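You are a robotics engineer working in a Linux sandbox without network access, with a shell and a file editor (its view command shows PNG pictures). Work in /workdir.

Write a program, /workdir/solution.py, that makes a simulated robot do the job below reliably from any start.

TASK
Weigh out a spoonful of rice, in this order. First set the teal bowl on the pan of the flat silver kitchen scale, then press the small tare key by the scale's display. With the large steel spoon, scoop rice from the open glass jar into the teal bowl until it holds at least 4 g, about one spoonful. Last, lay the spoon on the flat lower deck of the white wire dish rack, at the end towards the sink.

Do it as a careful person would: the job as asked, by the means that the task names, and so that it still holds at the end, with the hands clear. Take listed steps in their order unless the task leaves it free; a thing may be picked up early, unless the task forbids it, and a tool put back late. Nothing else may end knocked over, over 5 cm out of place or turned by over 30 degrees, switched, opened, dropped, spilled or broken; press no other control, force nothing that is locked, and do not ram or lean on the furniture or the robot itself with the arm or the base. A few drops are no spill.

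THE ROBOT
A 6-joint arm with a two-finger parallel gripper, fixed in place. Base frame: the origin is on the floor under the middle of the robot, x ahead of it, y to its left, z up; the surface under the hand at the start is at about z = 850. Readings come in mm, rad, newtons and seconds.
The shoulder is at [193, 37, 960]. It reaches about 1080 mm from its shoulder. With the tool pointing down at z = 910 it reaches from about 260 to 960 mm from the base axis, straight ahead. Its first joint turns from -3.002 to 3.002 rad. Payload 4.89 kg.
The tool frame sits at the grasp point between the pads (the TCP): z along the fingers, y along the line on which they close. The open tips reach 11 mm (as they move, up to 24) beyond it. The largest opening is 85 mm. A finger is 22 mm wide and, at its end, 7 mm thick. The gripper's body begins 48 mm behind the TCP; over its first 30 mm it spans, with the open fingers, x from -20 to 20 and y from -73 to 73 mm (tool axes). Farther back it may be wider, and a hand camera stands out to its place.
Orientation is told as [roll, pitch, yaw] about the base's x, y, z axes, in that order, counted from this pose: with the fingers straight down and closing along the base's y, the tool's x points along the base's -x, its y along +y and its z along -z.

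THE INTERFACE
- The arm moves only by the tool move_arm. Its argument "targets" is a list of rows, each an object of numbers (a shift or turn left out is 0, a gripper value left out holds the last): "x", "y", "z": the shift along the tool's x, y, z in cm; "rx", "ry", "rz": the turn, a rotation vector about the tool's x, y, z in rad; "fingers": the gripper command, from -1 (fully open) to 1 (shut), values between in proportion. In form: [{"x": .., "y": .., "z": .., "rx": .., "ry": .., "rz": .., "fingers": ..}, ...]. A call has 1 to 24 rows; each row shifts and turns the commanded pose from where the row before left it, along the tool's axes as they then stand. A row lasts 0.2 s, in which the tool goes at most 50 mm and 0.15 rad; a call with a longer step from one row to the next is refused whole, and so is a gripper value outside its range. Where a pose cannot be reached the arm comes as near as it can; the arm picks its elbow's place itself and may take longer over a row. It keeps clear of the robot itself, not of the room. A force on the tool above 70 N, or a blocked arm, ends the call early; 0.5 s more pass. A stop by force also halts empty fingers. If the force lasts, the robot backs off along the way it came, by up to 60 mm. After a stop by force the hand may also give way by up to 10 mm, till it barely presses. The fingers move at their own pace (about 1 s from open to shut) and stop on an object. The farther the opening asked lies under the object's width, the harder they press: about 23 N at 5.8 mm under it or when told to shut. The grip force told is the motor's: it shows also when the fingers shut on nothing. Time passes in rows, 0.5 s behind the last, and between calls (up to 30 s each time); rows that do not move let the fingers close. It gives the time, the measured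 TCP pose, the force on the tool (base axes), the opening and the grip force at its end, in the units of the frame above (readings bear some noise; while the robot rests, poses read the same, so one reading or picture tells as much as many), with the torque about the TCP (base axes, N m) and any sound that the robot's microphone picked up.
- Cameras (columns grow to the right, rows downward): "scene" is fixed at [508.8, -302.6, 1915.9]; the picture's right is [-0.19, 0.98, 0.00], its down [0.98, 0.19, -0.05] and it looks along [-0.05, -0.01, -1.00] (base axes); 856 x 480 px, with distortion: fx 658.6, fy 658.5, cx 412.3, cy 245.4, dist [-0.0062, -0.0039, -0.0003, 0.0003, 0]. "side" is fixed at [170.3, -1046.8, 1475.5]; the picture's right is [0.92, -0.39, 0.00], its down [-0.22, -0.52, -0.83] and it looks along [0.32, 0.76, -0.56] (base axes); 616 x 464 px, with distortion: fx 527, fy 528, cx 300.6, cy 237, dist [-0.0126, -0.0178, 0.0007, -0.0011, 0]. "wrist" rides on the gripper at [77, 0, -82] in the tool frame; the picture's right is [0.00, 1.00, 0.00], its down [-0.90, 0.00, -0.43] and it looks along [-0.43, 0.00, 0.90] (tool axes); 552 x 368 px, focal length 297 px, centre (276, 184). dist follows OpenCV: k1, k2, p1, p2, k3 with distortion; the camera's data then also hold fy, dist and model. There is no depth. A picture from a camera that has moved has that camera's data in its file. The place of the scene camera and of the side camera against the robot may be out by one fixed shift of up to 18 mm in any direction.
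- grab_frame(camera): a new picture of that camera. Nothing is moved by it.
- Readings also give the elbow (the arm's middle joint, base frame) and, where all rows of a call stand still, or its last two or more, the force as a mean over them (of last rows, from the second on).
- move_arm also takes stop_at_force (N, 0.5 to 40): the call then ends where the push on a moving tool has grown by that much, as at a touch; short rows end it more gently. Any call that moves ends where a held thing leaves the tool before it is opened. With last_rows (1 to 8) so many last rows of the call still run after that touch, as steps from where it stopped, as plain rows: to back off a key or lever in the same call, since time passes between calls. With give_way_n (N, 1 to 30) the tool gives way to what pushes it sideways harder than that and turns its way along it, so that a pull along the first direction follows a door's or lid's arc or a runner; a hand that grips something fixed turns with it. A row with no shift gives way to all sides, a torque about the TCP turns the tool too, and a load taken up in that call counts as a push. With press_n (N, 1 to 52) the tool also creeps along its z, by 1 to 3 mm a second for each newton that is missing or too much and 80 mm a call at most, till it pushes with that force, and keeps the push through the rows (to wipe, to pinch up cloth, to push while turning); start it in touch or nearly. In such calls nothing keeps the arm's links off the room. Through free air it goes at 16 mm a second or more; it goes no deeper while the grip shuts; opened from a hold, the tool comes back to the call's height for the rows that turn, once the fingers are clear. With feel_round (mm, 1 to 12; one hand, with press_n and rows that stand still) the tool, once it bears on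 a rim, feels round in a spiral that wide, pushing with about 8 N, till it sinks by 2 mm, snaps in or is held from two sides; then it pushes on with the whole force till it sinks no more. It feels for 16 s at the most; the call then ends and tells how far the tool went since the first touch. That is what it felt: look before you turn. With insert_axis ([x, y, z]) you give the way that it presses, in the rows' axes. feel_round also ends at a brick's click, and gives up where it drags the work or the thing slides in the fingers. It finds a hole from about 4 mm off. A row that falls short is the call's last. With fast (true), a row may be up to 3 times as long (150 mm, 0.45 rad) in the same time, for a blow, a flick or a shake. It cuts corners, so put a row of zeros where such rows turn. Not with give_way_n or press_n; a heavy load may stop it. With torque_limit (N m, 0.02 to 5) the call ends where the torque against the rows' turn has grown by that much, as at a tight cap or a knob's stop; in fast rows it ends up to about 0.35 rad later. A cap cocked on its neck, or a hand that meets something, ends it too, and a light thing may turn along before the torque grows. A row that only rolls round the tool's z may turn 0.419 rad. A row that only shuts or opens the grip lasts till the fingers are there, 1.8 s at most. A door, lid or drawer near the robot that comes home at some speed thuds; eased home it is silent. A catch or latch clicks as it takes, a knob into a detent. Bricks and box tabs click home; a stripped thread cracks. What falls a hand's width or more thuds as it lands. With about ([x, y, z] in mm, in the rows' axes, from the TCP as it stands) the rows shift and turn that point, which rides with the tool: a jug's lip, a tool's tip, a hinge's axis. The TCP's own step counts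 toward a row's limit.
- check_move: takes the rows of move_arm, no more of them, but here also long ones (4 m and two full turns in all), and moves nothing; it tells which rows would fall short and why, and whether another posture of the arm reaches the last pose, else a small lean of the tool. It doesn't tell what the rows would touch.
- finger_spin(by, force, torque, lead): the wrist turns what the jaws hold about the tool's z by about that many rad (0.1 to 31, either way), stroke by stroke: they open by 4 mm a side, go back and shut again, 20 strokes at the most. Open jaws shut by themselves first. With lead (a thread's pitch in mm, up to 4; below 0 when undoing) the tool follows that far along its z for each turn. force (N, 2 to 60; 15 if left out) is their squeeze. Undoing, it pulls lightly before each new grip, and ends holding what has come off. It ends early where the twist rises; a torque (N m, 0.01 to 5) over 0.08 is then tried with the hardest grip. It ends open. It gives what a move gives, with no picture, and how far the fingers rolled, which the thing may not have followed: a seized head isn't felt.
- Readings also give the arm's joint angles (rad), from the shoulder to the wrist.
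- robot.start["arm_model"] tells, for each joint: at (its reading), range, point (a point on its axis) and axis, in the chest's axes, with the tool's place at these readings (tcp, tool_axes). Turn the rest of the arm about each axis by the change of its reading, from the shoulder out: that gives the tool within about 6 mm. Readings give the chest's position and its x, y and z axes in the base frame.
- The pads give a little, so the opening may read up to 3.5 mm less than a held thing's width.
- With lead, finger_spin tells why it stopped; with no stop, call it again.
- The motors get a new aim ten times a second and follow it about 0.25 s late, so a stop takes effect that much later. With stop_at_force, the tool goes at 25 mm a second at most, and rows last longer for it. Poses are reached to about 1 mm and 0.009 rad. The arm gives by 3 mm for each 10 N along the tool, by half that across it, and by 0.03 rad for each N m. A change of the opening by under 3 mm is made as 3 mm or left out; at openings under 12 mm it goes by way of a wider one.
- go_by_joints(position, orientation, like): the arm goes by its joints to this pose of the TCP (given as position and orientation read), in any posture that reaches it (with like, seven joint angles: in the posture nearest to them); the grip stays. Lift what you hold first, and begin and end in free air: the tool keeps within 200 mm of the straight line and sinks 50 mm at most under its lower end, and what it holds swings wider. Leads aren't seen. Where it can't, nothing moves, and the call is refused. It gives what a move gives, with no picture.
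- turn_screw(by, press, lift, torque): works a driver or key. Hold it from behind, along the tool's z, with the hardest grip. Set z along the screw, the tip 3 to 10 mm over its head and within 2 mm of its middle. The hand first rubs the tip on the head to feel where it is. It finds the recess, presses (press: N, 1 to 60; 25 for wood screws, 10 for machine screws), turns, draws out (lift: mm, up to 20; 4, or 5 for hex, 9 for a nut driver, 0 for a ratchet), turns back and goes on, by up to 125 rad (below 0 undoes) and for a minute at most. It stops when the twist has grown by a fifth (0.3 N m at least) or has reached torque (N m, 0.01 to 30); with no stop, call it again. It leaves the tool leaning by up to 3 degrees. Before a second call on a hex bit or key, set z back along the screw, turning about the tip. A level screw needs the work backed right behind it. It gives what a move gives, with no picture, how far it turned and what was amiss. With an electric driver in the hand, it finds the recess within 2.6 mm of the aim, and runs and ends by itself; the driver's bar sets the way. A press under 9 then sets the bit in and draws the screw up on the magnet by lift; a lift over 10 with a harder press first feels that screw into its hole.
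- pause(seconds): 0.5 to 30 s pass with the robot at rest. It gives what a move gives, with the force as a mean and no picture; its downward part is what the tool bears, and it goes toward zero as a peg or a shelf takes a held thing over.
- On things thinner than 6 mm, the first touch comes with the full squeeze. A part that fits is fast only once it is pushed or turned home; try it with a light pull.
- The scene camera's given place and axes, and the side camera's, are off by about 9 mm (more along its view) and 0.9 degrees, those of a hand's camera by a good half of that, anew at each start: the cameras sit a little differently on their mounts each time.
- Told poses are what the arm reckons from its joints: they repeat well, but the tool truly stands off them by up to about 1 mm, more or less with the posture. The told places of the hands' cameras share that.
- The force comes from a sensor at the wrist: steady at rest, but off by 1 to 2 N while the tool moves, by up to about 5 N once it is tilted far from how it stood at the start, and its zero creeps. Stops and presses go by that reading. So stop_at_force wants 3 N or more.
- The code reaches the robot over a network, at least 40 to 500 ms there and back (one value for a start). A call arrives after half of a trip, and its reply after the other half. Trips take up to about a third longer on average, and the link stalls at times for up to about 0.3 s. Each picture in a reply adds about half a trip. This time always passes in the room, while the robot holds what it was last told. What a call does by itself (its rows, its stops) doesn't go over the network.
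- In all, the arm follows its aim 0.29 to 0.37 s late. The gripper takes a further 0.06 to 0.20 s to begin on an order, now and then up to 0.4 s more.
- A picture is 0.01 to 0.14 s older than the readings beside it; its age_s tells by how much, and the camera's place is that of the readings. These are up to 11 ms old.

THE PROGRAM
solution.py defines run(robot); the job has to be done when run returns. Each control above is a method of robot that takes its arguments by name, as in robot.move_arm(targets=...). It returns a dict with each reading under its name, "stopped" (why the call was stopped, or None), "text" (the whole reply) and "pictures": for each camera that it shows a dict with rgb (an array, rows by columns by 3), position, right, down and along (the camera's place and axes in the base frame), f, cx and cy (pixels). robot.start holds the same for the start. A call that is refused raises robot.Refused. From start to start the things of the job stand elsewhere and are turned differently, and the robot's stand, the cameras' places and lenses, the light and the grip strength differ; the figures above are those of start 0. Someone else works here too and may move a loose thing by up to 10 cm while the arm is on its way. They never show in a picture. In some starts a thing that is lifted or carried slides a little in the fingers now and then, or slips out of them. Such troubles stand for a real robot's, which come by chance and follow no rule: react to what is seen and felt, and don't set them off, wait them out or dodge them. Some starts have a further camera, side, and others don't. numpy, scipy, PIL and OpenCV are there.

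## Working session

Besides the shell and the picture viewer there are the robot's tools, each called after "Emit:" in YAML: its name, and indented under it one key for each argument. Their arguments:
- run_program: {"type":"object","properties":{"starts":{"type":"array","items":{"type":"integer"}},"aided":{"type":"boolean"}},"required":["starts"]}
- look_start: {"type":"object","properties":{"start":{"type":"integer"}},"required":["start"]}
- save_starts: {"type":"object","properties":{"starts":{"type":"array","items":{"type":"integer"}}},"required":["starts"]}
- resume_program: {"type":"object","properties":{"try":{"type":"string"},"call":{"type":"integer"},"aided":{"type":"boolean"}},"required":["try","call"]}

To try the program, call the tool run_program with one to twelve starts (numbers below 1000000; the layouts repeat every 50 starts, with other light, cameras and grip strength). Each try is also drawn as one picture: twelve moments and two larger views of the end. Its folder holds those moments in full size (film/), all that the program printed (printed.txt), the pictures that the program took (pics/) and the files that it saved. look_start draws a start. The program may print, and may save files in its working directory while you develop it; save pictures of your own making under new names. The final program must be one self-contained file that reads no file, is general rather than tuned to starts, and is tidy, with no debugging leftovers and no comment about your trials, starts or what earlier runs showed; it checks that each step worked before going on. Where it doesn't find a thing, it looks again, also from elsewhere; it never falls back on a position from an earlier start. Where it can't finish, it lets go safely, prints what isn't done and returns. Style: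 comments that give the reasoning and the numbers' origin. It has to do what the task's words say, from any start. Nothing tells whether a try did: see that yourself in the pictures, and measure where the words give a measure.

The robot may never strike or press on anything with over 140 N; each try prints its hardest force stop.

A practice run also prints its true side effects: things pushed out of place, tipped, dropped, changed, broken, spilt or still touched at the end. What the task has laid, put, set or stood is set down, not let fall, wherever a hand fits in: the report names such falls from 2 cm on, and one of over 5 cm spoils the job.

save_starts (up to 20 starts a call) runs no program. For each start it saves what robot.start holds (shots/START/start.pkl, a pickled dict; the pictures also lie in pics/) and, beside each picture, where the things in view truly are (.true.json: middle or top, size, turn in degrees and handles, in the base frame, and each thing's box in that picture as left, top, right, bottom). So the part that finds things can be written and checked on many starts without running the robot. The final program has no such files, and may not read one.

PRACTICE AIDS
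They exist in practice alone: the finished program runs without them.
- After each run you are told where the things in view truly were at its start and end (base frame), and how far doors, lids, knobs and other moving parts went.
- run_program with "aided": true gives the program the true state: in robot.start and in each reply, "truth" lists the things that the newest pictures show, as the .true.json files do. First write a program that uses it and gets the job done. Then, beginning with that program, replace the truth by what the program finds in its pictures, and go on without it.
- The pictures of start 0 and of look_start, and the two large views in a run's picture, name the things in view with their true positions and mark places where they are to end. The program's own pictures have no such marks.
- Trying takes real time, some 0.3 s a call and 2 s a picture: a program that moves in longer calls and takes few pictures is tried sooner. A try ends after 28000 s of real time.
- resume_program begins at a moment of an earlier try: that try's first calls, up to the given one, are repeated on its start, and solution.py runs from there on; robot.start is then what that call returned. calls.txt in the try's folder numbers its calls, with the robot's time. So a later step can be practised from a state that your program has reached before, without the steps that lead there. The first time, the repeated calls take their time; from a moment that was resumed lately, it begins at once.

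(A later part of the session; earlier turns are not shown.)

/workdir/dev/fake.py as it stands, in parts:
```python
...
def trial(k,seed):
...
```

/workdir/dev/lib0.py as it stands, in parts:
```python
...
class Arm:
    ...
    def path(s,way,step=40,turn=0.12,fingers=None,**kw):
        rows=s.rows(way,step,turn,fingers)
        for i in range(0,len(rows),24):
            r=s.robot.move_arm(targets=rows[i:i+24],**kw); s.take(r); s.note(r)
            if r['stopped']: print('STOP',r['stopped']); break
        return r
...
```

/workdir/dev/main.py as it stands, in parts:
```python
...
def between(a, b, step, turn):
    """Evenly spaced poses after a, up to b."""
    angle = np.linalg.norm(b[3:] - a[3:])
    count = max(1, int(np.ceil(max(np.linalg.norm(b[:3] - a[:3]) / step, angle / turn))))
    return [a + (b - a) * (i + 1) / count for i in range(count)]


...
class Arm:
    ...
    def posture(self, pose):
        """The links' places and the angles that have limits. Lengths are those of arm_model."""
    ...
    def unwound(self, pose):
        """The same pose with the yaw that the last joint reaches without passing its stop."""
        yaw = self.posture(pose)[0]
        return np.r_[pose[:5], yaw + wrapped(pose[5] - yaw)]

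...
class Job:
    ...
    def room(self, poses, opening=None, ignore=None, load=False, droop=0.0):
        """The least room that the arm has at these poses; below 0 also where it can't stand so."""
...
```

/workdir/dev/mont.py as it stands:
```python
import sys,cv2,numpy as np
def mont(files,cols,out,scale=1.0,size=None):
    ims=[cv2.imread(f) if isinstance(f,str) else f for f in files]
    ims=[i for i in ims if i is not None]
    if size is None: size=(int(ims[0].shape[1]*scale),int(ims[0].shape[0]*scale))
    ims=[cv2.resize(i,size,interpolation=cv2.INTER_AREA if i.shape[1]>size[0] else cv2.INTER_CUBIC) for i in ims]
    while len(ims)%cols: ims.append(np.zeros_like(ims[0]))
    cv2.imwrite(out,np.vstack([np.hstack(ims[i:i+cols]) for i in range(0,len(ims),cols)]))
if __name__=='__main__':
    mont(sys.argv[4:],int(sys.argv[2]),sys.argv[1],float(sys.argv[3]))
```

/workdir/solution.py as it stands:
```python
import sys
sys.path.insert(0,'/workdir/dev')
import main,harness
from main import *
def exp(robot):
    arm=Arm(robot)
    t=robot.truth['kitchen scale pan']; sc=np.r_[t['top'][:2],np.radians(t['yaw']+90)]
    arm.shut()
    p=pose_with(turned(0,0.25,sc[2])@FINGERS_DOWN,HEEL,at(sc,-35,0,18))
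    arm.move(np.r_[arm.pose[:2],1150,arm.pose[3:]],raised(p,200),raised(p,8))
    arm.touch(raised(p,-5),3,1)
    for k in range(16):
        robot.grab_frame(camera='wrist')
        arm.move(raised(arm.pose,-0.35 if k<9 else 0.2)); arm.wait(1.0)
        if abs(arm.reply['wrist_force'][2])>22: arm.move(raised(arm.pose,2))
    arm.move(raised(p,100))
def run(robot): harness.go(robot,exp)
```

```bash
cd /workdir/dev && cat > wrap.py <<'E'
import sys; sys.path.insert(0,'/workdir/dev')
import main,harness
def run(robot): harness.go(robot,main.run)
E
cp wrap.py ../solution.py; cat > /tmp/t.py <<'E'
import sys; sys.path.insert(0,'/workdir/dev')
import fake,main as M,traceback,numpy as np
np.set_printoptions(precision=2,suppress=True)
tr=M.Job.travel
def t(self,goal,**k):
    try: return tr(self,goal,**k)
    except M.Stuck:
        s=self.arm.pose; g=self.arm.unwound(goal)
        print(''.join(traceback.format_stack()[-5:])[-700:],s,g,self.grip,file=sys.stderr)
        for p in [s]+M.between(s,g,30,0.15):
            print(p,self.room([p],load=True,droop=0.15),self.arm.posture(p)[:2],file=sys.stderr)
        raise
M.Job.travel=t
fake.trial(2,3)
E
python3 /tmp/t.py
```

```text
2 3 (np.str_('spoon'), array([-55., 422.])) Not done: scooping the rice, laying the spoon in the rack (there is no free way for the arm). 185 (18, 'trial/run/fill_bowl/scoop') {'miss scale': 2, 'miss jar': 1, 'take': 2}  File "/workdir/dev/main.py", line 1026, in run
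    step()
  File "/workdir/dev/main.py", line 969, in fill_bowl
    self.pour()
  File "/workdir/dev/main.py", line 957, in pour
    heading = self.come_over(self.bowl, POURING[0], POURING, step=15, turn=0.05)
  File "/workdir/dev/main.py", line 929, in come_over
    if not self.travel(self.lip_poses(vessel, heading, [first])[0], **pace):
  File "/tmp/t.py", line 9, in t
    print(''.join(traceback.format_stack()[-5:])[-700:],s,g,self.grip,file=sys.stderr)
 [ 559.85 -337.01 1061.87    0.      1.42    0.87] [ 376.46 -377.37 1061.87   -0.      1.42    1.17] (1.47, np.float64(-64.0))
[ 559.85 -337.01 1061.87    0.      1.42    0.87] 6.883444538687627 (np.float64(0.07819335878727707), np.True_)
[ 533.65 -342.77 1061.87    0.      1.42    0.92] 6.883444538687627 (np.float64(0.18788959201838895), np.True_)
[ 507.45 -348.54 1061.87   -0.      1.42    0.96] 7.685288370888859 (np.float64(0.3702698363299882), np.True_)
[ 481.25 -354.3  1061.87   -0.      1.42    1.  ] -100.0 (np.float64(0.6779005551334916), np.False_)
[ 455.05 -360.07 1061.87   -0.      1.42    1.04] -100.0 (np.float64(1.1233158004583743), np.False_)
[ 428.85 -365.84 1061.87   -0.      1.42    1.09] 41.0780634495451 (np.float64(1.5526635213207565), np.True_)
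[ 402.66 -371.6  1061.87   -0.      1.42    1.13] 55.064126708993015 (np.float64(1.8287397223262), np.True_)
[ 376.46 -377.37 1061.87   -0.      1.42    1.17] 71.32086417453903 (np.float64(1.974917286682957), np.True_)
```

Emit:
run_program:
  starts: [8,4]
  aided: true

```text
start 8: the program ran to its end; ended at 323 s after 146 calls; force stops 0; side effects: none; picture: runs/019_start8/film.png
truly, at the start (base frame, mm): bowl middle [610.0, -155.0, 880.0], turned -178.0 degrees; kitchen scale pan top [170.0, -564.0, 868.0], turned -138.0 degrees; kitchen scale tare button middle [59.0, -524.0, 869.0], slid to -0.0 (shut 0.0, open 2.0); spoon middle [385.0, -279.0, 853.0], turned -133.0 degrees; rice jar middle [289.0, -434.0, 924.0], turned -80.0 degrees; dish rack top [551.0, -618.0, 901.0], turned -138.0 degrees; lid middle [462.0, -425.0, 858.0], turned 132.0 degrees
truly, at the end (base frame, mm): bowl middle [169.0, -563.0, 898.0], turned -177.0 degrees; kitchen scale pan top [170.0, -564.0, 868.0], turned -138.0 degrees; kitchen scale tare button middle [59.0, -524.0, 869.0], slid to -0.0 (shut 0.0, open 2.0); spoon middle [543.0, -603.0, 905.0], turned -102.0 degrees; rice jar middle [289.0, -434.0, 924.0], turned -80.0 degrees; dish rack top [551.0, -618.0, 901.0], turned -138.0 degrees; lid middle [462.0, -425.0, 858.0], turned 132.0 degrees; dish rack middle [497.0, -707.0, 988.0], turned -138.0 degrees; cutlery cup middle [637.0, -695.0, 948.0], turned -138.0 degrees; drip tray middle [497.0, -707.0, 869.0], turned -138.0 degrees; kitchen scale middle [157.0, -551.0, 859.0], turned -138.0 degrees
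truly, parts that move: kitchen scale tare button slides from 0 (shut) to 2 (open) mm: -0 at the start, -0 to 1 on the way, -0 at the end; hob power key slides from 0 (shut) to 2 (open) mm: -0 at the start, -0 to -0 on the way, -0 at the end; back ring key slides from 0 (shut) to 2 (open) mm: -0 at the start, -0 to -0 on the way, -0 at the end; front ring key slides from 0 (shut) to 2 (open) mm: -0 at the start, -0 to -0 on the way, -0 at the end; hob minus key slides from 0 (shut) to 2 (open) mm: -0 at the start, -0 to -0 on the way, -0 at the end; tap spout turns from -28 (shut) to 28 (open) degrees: 0 at the start, 0 to 0 on the way, 0 at the end; kitchen tap turns from 0 (shut) to 28 (open) degrees: -0 at the start, -0 to -0 on the way, -0 at the end; hob plus key slides from 0 (shut) to 2 (open) mm: -0 at the start, -0 to -0 on the way, -0 at the end
The scale shows 0 g.
The scale shows 2 g.
The scale shows 3 g.
The scale shows 5 g.
Done.
calls 147 pics 40 t None real 938

start 4: the program ran to its end; ended at 516 s after 209 calls; force stops 0; side effects: spoon was dropped, not set down; picture: runs/019_start4/film.png
truly, at the start (base frame, mm): bowl middle [591.0, -130.0, 880.0], turned -118.0 degrees; kitchen scale pan top [218.0, -536.0, 868.0], turned -140.0 degrees; kitchen scale tare button middle [109.0, -491.0, 869.0], slid to -0.0 (shut 0.0, open 2.0); spoon middle [431.0, -229.0, 853.0], turned -140.0 degrees; rice jar middle [321.0, -369.0, 924.0], turned 175.0 degrees; dish rack top [597.0, -603.0, 901.0], turned -140.0 degrees; hob power key middle [96.0, -622.0, 856.0], slid to -0.0 (shut 0.0, open 2.0); back ring key middle [54.0, -657.0, 856.0], slid to -0.0 (shut 0.0, open 2.0); kitchen scale middle [206.0, -522.0, 859.0],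 turned -140.0 degrees; front ring key middle [12.0, -692.0, 856.0], slid to -0.0 (shut 0.0, open 2.0); hob minus key middle [-30.0, -727.0, 856.0], slid to -0.0 (shut 0.0, open 2.0); hob plus key middle [-72.0, -763.0, 856.0], slid to -0.0 (shut 0.0, open 2.0)
truly, at the end (base frame, mm): bowl middle [218.0, -535.0, 898.0], turned -125.0 degrees; kitchen scale pan top [218.0, -536.0, 868.0], turned -140.0 degrees; kitchen scale tare button middle [109.0, -491.0, 869.0], slid to -0.0 (shut 0.0, open 2.0); spoon middle [434.0, -245.0, 853.0], turned -123.0 degrees; rice jar middle [321.0, -369.0, 924.0], turned 175.0 degrees; dish rack top [597.0, -603.0, 901.0], turned -140.0 degrees; lid middle [514.0, -408.0, 858.0], turned 130.0 degrees
truly, parts that move: kitchen scale tare button slides from 0 (shut) to 2 (open) mm: -0 at the start, -0 to 1.6 on the way, -0 at the end; hob power key slides from 0 (shut) to 2 (open) mm: -0 at the start, -0 to -0 on the way, -0 at the end; back ring key slides from 0 (shut) to 2 (open) mm: -0 at the start, -0 to -0 on the way, -0 at the end; front ring key slides from 0 (shut) to 2 (open) mm: -0 at the start, -0 to -0 on the way, -0 at the end; hob minus key slides from 0 (shut) to 2 (open) mm: -0 at the start, -0 to -0 on the way, -0 at the end; hob plus key slides from 0 (shut) to 2 (open) mm: -0 at the start, -0 to -0 on the way, -0 at the end; tap spout turns from -28 (shut) to 28 (open) degrees: 0 at the start, 0 to 0 on the way, 0 at the end
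HEARD thud fill_bowl/scoop/come_over/search/travel/move 144
STOP 144 fill_bowl/scoop/come_over/search/travel/move stopped in row 11: the held thing left the tool; the commanded pose is now the measured one
STOP 161 fill_bowl/hold_spoon/lay_spoon/travel/move stopped in row 7: the held thing left the tool; the commanded pose is now the measured one
STOP 175 fill_bowl/hold_spoon/lay_spoon/move stopped in row 3: the held thing left the tool; the commanded pose is now the measured one
The scale shows 2 g.
Not done: scooping the rice, laying the spoon in the rack (too little rice came up).
calls 210 pics 62 t 516.1 real 3492
```

```bash
cd /workdir/dev && cat ll.py pm.py inh.py | head -90 && python3 ll.py ../runs/019_start4 55 210
```

```text
import sys,numpy as np,harness,main as M
def show(f,a=0,b=9999,pics=False):
    L=harness.load(f+'/log.pkl'); T=L[-1]['truth']
    rack=np.r_[T['dish rack']['top'][:2],np.radians(T['dish rack']['yaw']+90)]
    for e in L[a:b]:
        if 'position' not in e:
            if pics: print(e['n'],e['tag'],'PIC')
            continue
        s=e['truth'].get('spoon'); 
        print(e['n'],e['tag'].replace('/move',''),e['time_s'],M.within(rack,e['position']).round(),'o',e['opening'],'F',e['wrist_force'],'S' if e['stopped'] else '', 'spoon',(M.within(rack,s['centre']).round(),round(s['yaw']-np.degrees(rack[2])),s['tilt']) if s else '')
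if __name__=='__main__': show(sys.argv[1],int(sys.argv[2]),int(sys.argv[3]),True)
import sys,harness,cv2
from mont import mont
def pm(f,sel,out='m1.png',cols=4,scale=0.8):
    L=harness.load(f+'/log.pkl'); ims=[]
    for e in L:
        if 'cam' in e and sel(e):
            im=e['cam']['rgb'][:,:,::-1].copy(); cv2.putText(im,f"{e['n']} {e['tag'][-40:]}",(4,360),0,0.5,(0,255,255),1); ims.append(im)
    mont(ims,cols,out,scale)
if __name__=='__main__':
    a,b=int(sys.argv[2]),int(sys.argv[3]); pm(sys.argv[1],lambda e:a<=e['n']<=b,cols=int(sys.argv[4]),scale=float(sys.argv[5]))
import harness,sys,numpy as np
from main import *
def true_seat(t,P,R,guess):
    """seat from centre, yaw and unsigned tilt, assuming the spoon stays in the pads' plane"""
    c=R.T@(np.array(t['centre'])-P); L=guess+np.linspace(-0.5,0.5,1001); best=None
    A=[turned(pitch=-l)@np.diag([1.,-1,-1]) for l in L]
    err=np.array([abs(np.degrees(np.arccos(np.clip((R@a)[2,2],-1,1)))-t['tilt'])+ 0.03*np.degrees(abs(l-guess))+0.002*np.linalg.norm(HEEL-c-((HEEL-c)@a[:,0])*a[:,0])**2 for a,l in zip(A,L)])
    k=err.argmin(); return (c-3*A[k][:,2],A[k]),L[k]
if __name__=='__main__':
  for r in sys.argv[1:]:
    L=harness.load(f'../runs/{r}/log.pkl'); out=[]; last=None; lean=None
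    for e in L:
        if 'position' not in e or 'spoon' not in e['fresh']: continue
        if not(9<e['opening']<14) or e['tag'].startswith('set_bowl'): lean=None; continue
        pose=np.r_[e['position'],e['orientation']]; R=axes_of(pose); t=e['truth']['spoon']
        if lean is None: x=R.T@towards(np.radians(t['yaw'])); lean=np.arctan2(x[2],x[0]); out.append('\n  GRIP')
        (o,A),lean=true_seat(t,pose[:3],R,lean); h=A.T@(HEEL-o); cur=np.r_[np.degrees(lean),h[0],h[2]]
        if last is None or np.abs(cur-last).max()>1.6: out.append(f"{e['n']}:a{cur[0]:.0f} heel {h[0]:.1f},{h[2]:.1f} dip{np.degrees(-np.arcsin((R@A)[2,0])):.0f} o{e['opening']} t{e['time_s']:.0f}|"); last=cur
    print(r,*out)
55 fill_bowl/hold_spoon/take_spoon/shut/open_to 108.9 [-393.  190.   23.] o 12.2 F [-3.2, 2.9, -0.3]  spoon (array([-393.,  113.,    3.]), -90, 0)
56 fill_bowl/hold_spoon/take_spoon 110.6 [-393.  190.   63.] o 12.2 F [-3.5, 3.1, -1.1]  spoon (array([-393.,  113.,   43.]), -90, 0)
57 fill_bowl/scoop/come_over/travel 115.4 [-357.  -35.  354.] o 12.2 F [-0.1, 0.2, -0.1]  spoon (array([-357.,  -54.,  275.]), -90, 63)
58 fill_bowl/scoop/come_over/look PIC
59 fill_bowl/scoop 117.6 [-357.  -23.  333.] o 12.2 F [0.1, -0.9, 0.6]  spoon (array([-357.,  -32.,  253.]), -91, 70)
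60 fill_bowl/scoop/touch 122.1 [-357.  -25.  248.] o 12.2 F [0.3, 0.1, 0.1]  spoon (array([-357.,  -33.,  168.]), -91, 70)
61 fill_bowl/scoop 127.9 [-356.   19.  227.] o 12.2 F [-2.6, -1.2, 0.6]  spoon (array([-357.,  -24.,  158.]), -91, 45)
62 fill_bowl/scoop 132.4 [-356.   70.  202.] o 12.2 F [-3.3, 1.5, 0.3] S spoon (array([-357.,    1.,  161.]), -90, 17)
63 fill_bowl/scoop 138.1 [-356.  -14.  221.] o 12.2 F [-0.3, -0.6, 0.3]  spoon (array([-356.,  -39.,  146.]), -90, 57)
64 fill_bowl/scoop 143.2 [-357.  -26.  333.] o 12.2 F [0.1, -0.8, -0.1]  spoon (array([-357.,  -38.,  254.]), -90, 67)
65 fill_bowl/scoop/come_over/travel 145.1 [-356.  -37.  348.] o 12.2 F [-0.1, -0.3, -0.1]  spoon (array([-357.,  -62.,  273.]), -91, 57)
66 fill_bowl/scoop/come_over/look PIC
67 fill_bowl/scoop 147.4 [-356.  -28.  325.] o 12.2 F [0.2, -0.5, 0.0]  spoon (array([-356.,  -32.,  245.]), -90, 73)
68 fill_bowl/scoop/touch 151.9 [-356.  -28.  241.] o 12.2 F [0.3, -0.3, 1.0]  spoon (array([-356.,  -32.,  161.]), -90, 73)
69 fill_bowl/scoop 157.7 [-357.   13.  222.] o 12.2 F [-1.8, -1.0, 0.0]  spoon (array([-356.,  -23.,  150.]), -90, 50)
70 fill_bowl/scoop 161.5 [-357.   55.  210.] o 12.2 F [-2.6, 0.6, 1.9] S spoon (array([-356.,   -6.,  160.]), -90, 25)
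71 fill_bowl/scoop 167.2 [-356.  -24.  230.] o 12.2 F [0.6, -0.8, -0.8]  spoon (array([-356.,  -39.,  155.]), -90, 64)
72 fill_bowl/scoop 171.5 [-357.  -30.  324.] o 12.2 F [0.7, -0.9, -0.6]  spoon (array([-357.,  -40.,  247.]), -90, 67)
73 fill_bowl/scoop/come_over/travel 173.3 [-357.  -42.  342.] o 12.2 F [0.9, 0.0, -0.6]  spoon (array([-356.,  -67.,  268.]), -90, 56)
74 fill_bowl/scoop/come_over/look PIC
75 fill_bowl/scoop 175.5 [-357.  -33.  318.] o 12.2 F [1.0, -0.2, 0.5]  spoon (array([-356.,  -32.,  241.]), -90, 75)
76 fill_bowl/scoop/touch 180.0 [-357.  -33.  234.] o 12.2 F [0.3, -0.1, 1.4]  spoon (array([-356.,  -33.,  156.]), -90, 75)
77 fill_bowl/scoop 185.7 [-357.    6.  218.] o 12.2 F [-1.4, -0.9, -0.3]  spoon (array([-357.,  -23.,  144.]), -90, 54)
78 fill_bowl/scoop 189.4 [-357.   46.  208.] o 12.2 F [-2.2, -0.1, 0.4] S spoon (array([-357.,   -6.,  148.]), -90, 36)
79 fill_bowl/scoop 195.2 [-356.  -29.  228.] o 12.2 F [1.2, -0.2, -0.3]  spoon (array([-357.,  -38.,  153.]), -90, 67)
80 fill_bowl/scoop 199.3 [-356.  -33.  318.] o 12.2 F [0.6, -0.4, -0.2]  spoon (array([-356.,  -38.,  243.]), -90, 69)
81 fill_bowl/scoop/come_over/travel 201.1 [-357.  -47.  335.] o 12.2 F [0.7, -0.3, -0.2]  spoon (array([-357.,  -66.,  262.]), -90, 59)
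82 fill_bowl/scoop/come_over/look PIC
83 fill_bowl/scoop 203.3 [-357.  -37.  314.] o 12.2 F [0.7, -0.1, 0.4]  spoon (array([-356.,  -33.,  238.]), -89, 76)
84 fill_bowl/scoop/touch 207.8 [-357.  -36.  229.] o 12.2 F [0.9, -0.3, 2.1]  spoon (array([-357.,  -32.,  154.]), -89, 76)
85 fill_bowl/scoop 213.5 [-356.    4.  216.] o 12.2 F [-1.3, -0.7, -0.2]  spoon (array([-357.,  -22.,  143.]), -90, 56)
86 fill_bowl/scoop 218.4 [-356.   53.  189.] o 12.2 F [-2.5, 0.3, 1.1] S spoon (array([-357.,   -1.,  129.]), -91, 36)
87 fill_bowl/scoop 224.1 [-357.  -29.  204.] o 12.2 F [0.2, -1.5, 0.7]  spoon (array([-357.,  -43.,  132.]), -90, 62)
88 fill_bowl/scoop 229.0 [-357.  -36.  313.] o 12.2 F [1.2, 0.3, 0.0]  spoon (array([-357.,  -37.,  235.]), -90, 72)
89 fill_bowl/scoop/come_over/travel 230.8 [-356.  -52.  331.] o 12.2 F [1.0, 0.1, -0.3]  spoon (array([-356.,  -67.,  254.]), -90, 62)
90 fill_bowl/scoop/come_over/look PIC
91 fill_bowl/scoop 232.9 [-356.  -38.  311.] o 12.2 F [1.2, 0.6, 0.1]  spoon (array([-356.,  -29.,  233.]), -89, 80)
92 fill_bowl/scoop/touch 237.2 [-356.  -39.  227.] o 12.2 F [0.2, -0.9, 2.5]  spoon (array([-356.,  -33.,  150.]), -91, 77)
93 fill_bowl/scoop 243.0 [-356.   -1.  214.] o 12.2 F [-0.4, -0.7, -0.1]  spoon (array([-356.,  -21.,  136.]), -91, 60)
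94 fill_bowl/scoop 247.9 [-355.   55.  186.] o 12.2 F [-2.2, 0.2, 1.2] S spoon (array([-356.,   -1.,  122.]), -91, 37)
95 fill_bowl/scoop 253.7 [-357.  -37.  195.] o 12.2 F [1.5, 0.1, 3.2]  spoon (array([-356.,  -48.,  120.]), -89, 64)
96 fill_bowl/scoop 259.0 [-357.  -38.  310.] o 12.2 F [1.0, 0.0, 0.2]  spoon (array([-356.,  -39.,  235.]), -90, 72)
97 fill_bowl/scoop/come_over/travel 260.8 [-356.  -54.  330.] o 12.2 F [1.4, -0.3, -0.4]  spoon (array([-356.,  -68.,  256.]), -90, 61)
98 fill_bowl/scoop/come_over/look PIC
99 fill_bowl/scoop 263.0 [-356.  -37.  313.] o 12.2 F [0.6, 0.0, 0.8]  spoon (array([-356.,  -25.,  239.]), -91, 81)
100 fill_bowl/scoop/touch 266.4 [-355.  -37.  260.] o 12.2 F [1.3, 0.3, 0.6] S spoon (array([-355.,  -27.,  186.]), -90, 80)
101 fill_bowl/scoop 269.1 [-356.  -37.  314.] o 12.2 F [1.0, 0.5, 0.3]  spoon (array([-357.,  -26.,  240.]), -93, 80)
102 fill_bowl/scoop/come_over/travel 270.9 [-357.  -53.  330.] o 12.2 F [1.3, 0.4, 0.3]  spoon (array([-356.,  -56.,  256.]), -91, 70)
103 fill_bowl/scoop/come_over/look PIC
104 fill_bowl/scoop/come_over/search/travel 275.7 [-311.  -63.  315.] o 12.2 F [-1.1, -0.4, -0.7]  spoon (array([-376.,  -62.,  272.]), 180, 16)
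105 fill_bowl/scoop/come_over/search/look PIC
106 fill_bowl/scoop/come_over/travel 280.7 [-357.  -51.  331.] o 12.2 F [1.1, -0.1, 0.5]  spoon (array([-357.,  -45.,  254.]), -91, 78)
107 fill_bowl/scoop/come_over/look PIC
108 fill_bowl/scoop/come_over/search/travel 285.5 [-313.  -62.  315.] o 12.2 F [-0.7, -0.3, -0.7]  spoon (array([-377.,  -62.,  272.]), 180, 16)
109 fill_bowl/scoop/come_over/search/look PIC
110 fill_bowl/scoop/come_over/travel 290.5 [-357.  -52.  331.] o 12.2 F [1.0, -0.1, 0.1]  spoon (array([-357.,  -41.,  253.]), -88, 81)
111 fill_bowl/scoop/come_over/look PIC
112 fill_bowl/scoop/come_over/search/travel 295.4 [-313.  -62.  315.] o 12.2 F [-1.3, 0.2, -0.5]  spoon (array([-377.,  -61.,  268.]), 180, 19)
113 fill_bowl/scoop/come_over/search/look PIC
114 fill_bowl/scoop/come_over/travel 300.5 [-356.  -52.  331.] o 12.2 F [1.5, -0.2, 0.4]  spoon (array([-357.,  -41.,  253.]), -92, 81)
115 fill_bowl/scoop/come_over/look PIC
116 fill_bowl/scoop/come_over/search/travel 305.4 [-312.  -62.  315.] o 12.2 F [-1.6, -0.1, -1.2]  spoon (array([-371.,  -62.,  258.]), 180, 29)
117 fill_bowl/scoop/come_over/search/look PIC
118 fill_bowl/scoop/come_over/travel 310.4 [-357.  -52.  331.] o 12.2 F [1.0, 0.1, 0.5]  spoon (array([-357.,  -27.,  252.]), 89, 93)
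119 fill_bowl/scoop/come_over/look PIC
120 fill_bowl/scoop/come_over/search/travel 315.2 [-313.  -61.  315.] o 12.2 F [-0.9, -0.2, -0.6]  spoon (array([-370.,  -61.,  255.]), 180, 31)
121 fill_bowl/scoop/come_over/search/look PIC
122 fill_bowl/scoop/come_over/travel 320.3 [-357.  -52.  331.] o 12.2 F [1.0, -0.7, 0.4]  spoon (array([-358.,  -19.,  251.]), 90, 99)
123 fill_bowl/scoop/come_over/look PIC
124 fill_bowl/scoop/come_over/search/travel 325.2 [-312.  -62.  315.] o 12.2 F [-0.9, 0.1, -0.5]  spoon (array([-342.,  -63.,  227.]), 180, 63)
125 fill_bowl/scoop/come_over/search/look PIC
126 fill_bowl/scoop/come_over/travel 330.4 [-357.  -52.  331.] o 12.2 F [1.4, -0.3, 0.6]  spoon (array([-357.,  -15.,  251.]), 92, 102)
127 fill_bowl/scoop/come_over/look PIC
128 fill_bowl/scoop/come_over/search/travel 335.2 [-313.  -61.  315.] o 12.2 F [-0.9, -0.8, -0.3]  spoon (array([-343.,  -62.,  226.]), 180, 63)
129 fill_bowl/scoop/come_over/search/look PIC
130 fill_bowl/scoop/come_over/travel 340.4 [-356.  -52.  331.] o 12.2 F [1.1, 0.1, 0.4]  spoon (array([-357.,  -15.,  251.]), 92, 102)
131 fill_bowl/scoop/come_over/look PIC
132 fill_bowl/scoop/come_over/search/travel 345.2 [-313.  -62.  315.] o 12.2 F [-0.6, -0.9, -0.1]  spoon (array([-343.,  -62.,  224.]), 180, 64)
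133 fill_bowl/scoop/come_over/search/look PIC
134 fill_bowl/scoop/come_over/travel 350.3 [-357.  -52.  330.] o 12.2 F [1.1, -0.2, 0.2]  spoon (array([-357.,  -23.,  246.]), 95, 96)
135 fill_bowl/scoop/come_over/look PIC
136 fill_bowl/scoop/come_over/search/travel 355.1 [-313.  -61.  315.] o 12.2 F [-0.4, 0.0, -0.6]  spoon (array([-344.,  -61.,  224.]), 181, 64)
137 fill_bowl/scoop/come_over/search/look PIC
138 fill_bowl/scoop/come_over/travel 360.3 [-357.  -52.  331.] o 12.2 F [1.0, -0.2, 0.9]  spoon (array([-357.,  -21.,  247.]), 93, 97)
139 fill_bowl/scoop/come_over/look PIC
140 fill_bowl/scoop/come_over/search/travel 365.2 [-313.  -62.  314.] o 12.2 F [-0.4, -0.4, -0.3]  spoon (array([-343.,  -62.,  223.]), 180, 64)
141 fill_bowl/scoop/come_over/search/look PIC
142 fill_bowl/scoop/come_over/travel 370.4 [-357.  -52.  331.] o 12.2 F [0.8, -0.3, 0.9]  spoon (array([-357.,  -23.,  246.]), 92, 96)
143 fill_bowl/scoop/come_over/look PIC
144 fill_bowl/scoop/come_over/search/travel 373.8 [-330.  -57.  321.] o 0.0 F [-0.2, 0.3, -0.1] S spoon (array([-265.,  -14.,   10.]), 148, 43)
145 fill_bowl/scoop/come_over/search/look PIC
146 fill_bowl/scoop/come_over/travel 377.7 [-357.  -52.  331.] o 0.0 F [0.8, -0.2, 1.0]  spoon (array([-263.,   -9.,    3.]), 147, 0)
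147 fill_bowl/scoop/come_over/look PIC
148 fill_bowl/scoop/come_over/search/travel 382.5 [-309.  -61.  275.] o 0.0 F [-1.8, 0.0, 0.0]  spoon (array([-263.,   -9.,    3.]), 147, 0)
149 fill_bowl/scoop/come_over/search/look PIC
150 fill_bowl/hold_spoon/search/travel 385.2 [-344.  112.  275.] o 0.0 F [-1.1, -0.6, -0.3]  spoon (array([-263.,   -9.,    3.]), 147, 0)
151 fill_bowl/hold_spoon/search/look PIC
152 fill_bowl/hold_spoon/take_spoon/open_to 388.1 [-344.  112.  275.] o 25.9 F [-1.0, -0.4, -0.6]  spoon (array([-263.,   -9.,    3.]), 147, 0)
153 fill_bowl/hold_spoon/take_spoon/close_in/travel 390.8 [-239.  -26.   64.] o 25.9 F [-0.2, 0.1, 0.1]  spoon (array([-263.,   -9.,    3.]), 147, 0)
154 fill_bowl/hold_spoon/take_spoon/close_in/look PIC
155 fill_bowl/hold_spoon/take_spoon 393.3 [-237.  -25.   34.] o 25.9 F [-0.6, 0.1, 0.8]  spoon (array([-263.,   -9.,    3.]), 147, 0)
156 fill_bowl/hold_spoon/take_spoon/touch 396.0 [-237.  -25.   24.] o 25.9 F [-0.3, 0.1, 1.2] S spoon (array([-263.,   -9.,    3.]), 147, 0)
157 fill_bowl/hold_spoon/take_spoon/unmoved/look PIC
158 fill_bowl/hold_spoon/take_spoon 398.7 [-237.  -26.   24.] o 25.9 F [-0.4, -0.2, 0.8]  spoon (array([-263.,   -9.,    3.]), 147, 0)
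159 fill_bowl/hold_spoon/take_spoon/shut/open_to 400.4 [-237.  -25.   25.] o 12.2 F [-0.5, 0.5, 2.8]  spoon (array([-263.,   -9.,    3.]), 147, 0)
160 fill_bowl/hold_spoon/take_spoon 402.1 [-238.  -25.   65.] o 12.2 F [-0.3, 0.2, 0.1]  spoon (array([-263.,   -9.,   43.]), 147, 0)
161 fill_bowl/hold_spoon/lay_spoon/travel 404.3 [-239.  -23.  239.] o 0.0 F [0.2, -0.1, 0.2] S spoon (array([-247.,  -16.,    3.]), 147, 0)
162 fill_bowl/hold_spoon/search/travel 406.8 [-214.  -10.  276.] o 0.0 F [-1.0, 0.0, -0.3]  spoon (array([-247.,  -16.,    3.]), 147, 0)
163 fill_bowl/hold_spoon/search/look PIC
164 fill_bowl/hold_spoon/take_spoon/open_to 410.1 [-214.  -10.  276.] o 25.9 F [-1.1, 0.0, -0.2]  spoon (array([-247.,  -16.,    3.]), 147, 0)
165 fill_bowl/hold_spoon/take_spoon/close_in/travel 412.4 [-264.   -6.   66.] o 25.9 F [-0.3, -0.3, 0.6]  spoon (array([-247.,  -16.,    3.]), 147, 0)
166 fill_bowl/hold_spoon/take_spoon/close_in/look PIC
167 fill_bowl/hold_spoon/take_spoon 414.7 [-262.   -6.   37.] o 25.9 F [-0.4, -0.4, 0.6]  spoon (array([-247.,  -16.,    3.]), 147, 0)
168 fill_bowl/hold_spoon/take_spoon/touch 417.6 [-262.   -7.   26.] o 25.9 F [0.0, -0.1, 0.7] S spoon (array([-247.,  -16.,    3.]), 147, 0)
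169 fill_bowl/hold_spoon/take_spoon/unmoved/look PIC
170 fill_bowl/hold_spoon/take_spoon 420.1 [-262.   -7.   26.] o 25.9 F [-0.1, 0.0, 0.3]  spoon (array([-247.,  -16.,    3.]), 147, 0)
171 fill_bowl/hold_spoon/take_spoon/shut/open_to 421.6 [-262.   -7.   27.] o 12.2 F [0.0, -0.2, 1.6]  spoon (array([-248.,  -17.,    3.]), 147, 0)
172 fill_bowl/hold_spoon/take_spoon 423.3 [-262.   -7.   67.] o 12.2 F [-0.2, -0.7, -0.5]  spoon (array([-248.,  -17.,   43.]), 147, 0)
173 fill_bowl/hold_spoon/lay_spoon/travel 429.2 [-375.   94.  200.] o 10.9 F [-1.0, 0.8, -0.5]  spoon (array([-381.,  111.,  174.]), -73, 1)
174 fill_bowl/hold_spoon/lay_spoon/travel 431.1 [-376.   94.   71.] o 11.2 F [-0.6, 0.8, -0.2]  spoon (array([-381.,  111.,   45.]), -73, 1)
175 fill_bowl/hold_spoon/lay_spoon 432.7 [-375.   93.   36.] o 0.0 F [-1.1, 1.2, -0.3] S spoon (array([-375.,  112.,    4.]), -75, 1)
176 fill_bowl/hold_spoon/search/travel 437.7 [-203.  -16.  314.] o 0.0 F [-1.2, 0.1, 0.2]  spoon (array([-375.,  112.,    3.]), -75, 0)
177 fill_bowl/hold_spoon/search/look PIC
178 fill_bowl/hold_spoon/take_spoon/open_to 440.6 [-203.  -16.  314.] o 25.9 F [-1.0, 0.4, 0.1]  spoon (array([-375.,  112.,    3.]), -75, 0)
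179 fill_bowl/hold_spoon/take_spoon/close_in/travel 445.0 [-394.  186.   64.] o 25.9 F [-3.7, 3.5, -0.2]  spoon (array([-375.,  112.,    3.]), -75, 0)
180 fill_bowl/hold_spoon/take_spoon/close_in/look PIC
181 fill_bowl/hold_spoon/take_spoon 447.6 [-393.  186.   33.] o 25.9 F [-3.3, 3.2, 0.0]  spoon (array([-375.,  112.,    3.]), -75, 0)
182 fill_bowl/hold_spoon/take_spoon/touch 450.1 [-394.  187.   23.] o 25.9 F [-3.2, 3.6, 0.3] S spoon (array([-375.,  112.,    3.]), -75, 0)
183 fill_bowl/hold_spoon/take_spoon/unmoved/look PIC
184 fill_bowl/hold_spoon/take_spoon 452.6 [-394.  187.   23.] o 25.9 F [-3.5, 3.6, -0.2]  spoon (array([-375.,  112.,    3.]), -75, 0)
185 fill_bowl/hold_spoon/take_spoon/shut/open_to 454.1 [-394.  187.   23.] o 12.2 F [-2.9, 3.3, 0.7]  spoon (array([-375.,  112.,    3.]), -76, 0)
186 fill_bowl/hold_spoon/take_spoon 455.9 [-394.  187.   63.] o 12.2 F [-3.3, 3.3, -0.5]  spoon (array([-375.,  112.,   43.]), -76, 0)
187 fill_bowl/scoop/come_over/travel 460.5 [-359.  -34.  354.] o 12.2 F [0.5, -0.2, -0.2]  spoon (array([-359.,  -53.,  275.]), -90, 63)
188 fill_bowl/scoop/come_over/look PIC
189 fill_bowl/scoop 462.6 [-356.  -22.  337.] o 12.2 F [-0.2, -0.5, 0.0]  spoon (array([-356.,  -31.,  257.]), -92, 70)
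190 fill_bowl/scoop/touch 467.0 [-356.  -23.  252.] o 12.2 F [0.2, -0.4, -0.4]  spoon (array([-355.,  -31.,  171.]), -89, 71)
191 fill_bowl/scoop 472.7 [-357.   24.  230.] o 12.2 F [-1.6, 0.5, -0.2]  spoon (array([-357.,  -20.,  162.]), -91, 44)
192 fill_bowl/scoop 478.4 [-357.   84.  177.] o 12.2 F [-3.3, 3.1, -1.1]  spoon (array([-357.,    7.,  154.]), -90, 2)
193 fill_bowl/scoop 479.5 [-357.   86.  174.] o 12.2 F [-4.2, 3.3, -0.3]  spoon (array([-357.,    7.,  154.]), -90, 0)
194 fill_bowl/scoop 481.4 [-357.   84.  220.] o 12.2 F [-3.7, 3.1, -0.8]  spoon (array([-358.,    6.,  196.]), -90, 3)
195 fill_bowl/scoop/look PIC
196 fill_bowl/pour/come_over/travel 485.9 [-295.  -88.  221.] o 12.2 F [-3.2, 3.1, -1.2]  spoon (array([-295., -165.,  198.]), -90, 2)
197 fill_bowl/pour/come_over/look PIC
198 fill_bowl/pour 488.3 [-296.  -94.  187.] o 12.2 F [-3.4, 1.9, -0.8]  spoon (array([-296., -166.,  150.]), -90, 13)
199 fill_bowl/pour 493.4 [-296. -275.  225.] o 12.2 F [0.9, 0.0, -0.1]  spoon (array([-297., -247.,  149.]), 94, 96)
200 fill_bowl/pour 495.4 [-296. -274.  325.] o 12.2 F [0.9, -0.4, 0.0]  spoon (array([-296., -247.,  244.]), 91, 95)
201 fill_bowl/read_scale/look_at/travel 498.6 [-340. -228.  251.] o 12.2 F [-1.4, 0.5, -0.7]  spoon (array([-340., -289.,  192.]), -90, 30)
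202 fill_bowl/read_scale/look_at/look PIC
203 let_go/lay_spoon/travel 504.8 [-404.  186.   70.] o 12.2 F [-3.0, 3.4, -0.4]  spoon (array([-380.,  106.,   44.]), -73, 5)
204 let_go/lay_spoon 506.3 [-404.  185.   33.] o 12.2 F [-3.4, 3.5, 0.7]  spoon (array([-379.,  105.,    9.]), -73, 4)
205 let_go/lay_spoon/touch 508.9 [-404.  185.   23.] o 12.2 F [-3.0, 3.4, 0.9] S spoon (array([-379.,  105.,    3.]), -73, 0)
206 let_go/lay_spoon 510.0 [-404.  185.   23.] o 12.2 F [-3.3, 3.6, 0.5]  spoon (array([-379.,  105.,    3.]), -73, 0)
207 let_go/lay_spoon/open_to 511.5 [-404.  185.   23.] o 23.7 F [-3.3, 3.6, 0.1]  spoon (array([-379.,  105.,    3.]), -73, 0)
208 let_go/lay_spoon 513.2 [-404.  185.   83.] o 23.7 F [-3.1, 3.1, -0.2]  spoon (array([-379.,  105.,    3.]), -73, 0)
209 let_go 516.1 [-405.  184.  220.] o 23.7 F [-2.8, 3.0, -0.1]  spoon (array([-379.,  105.,    3.]), -73, 0)
```

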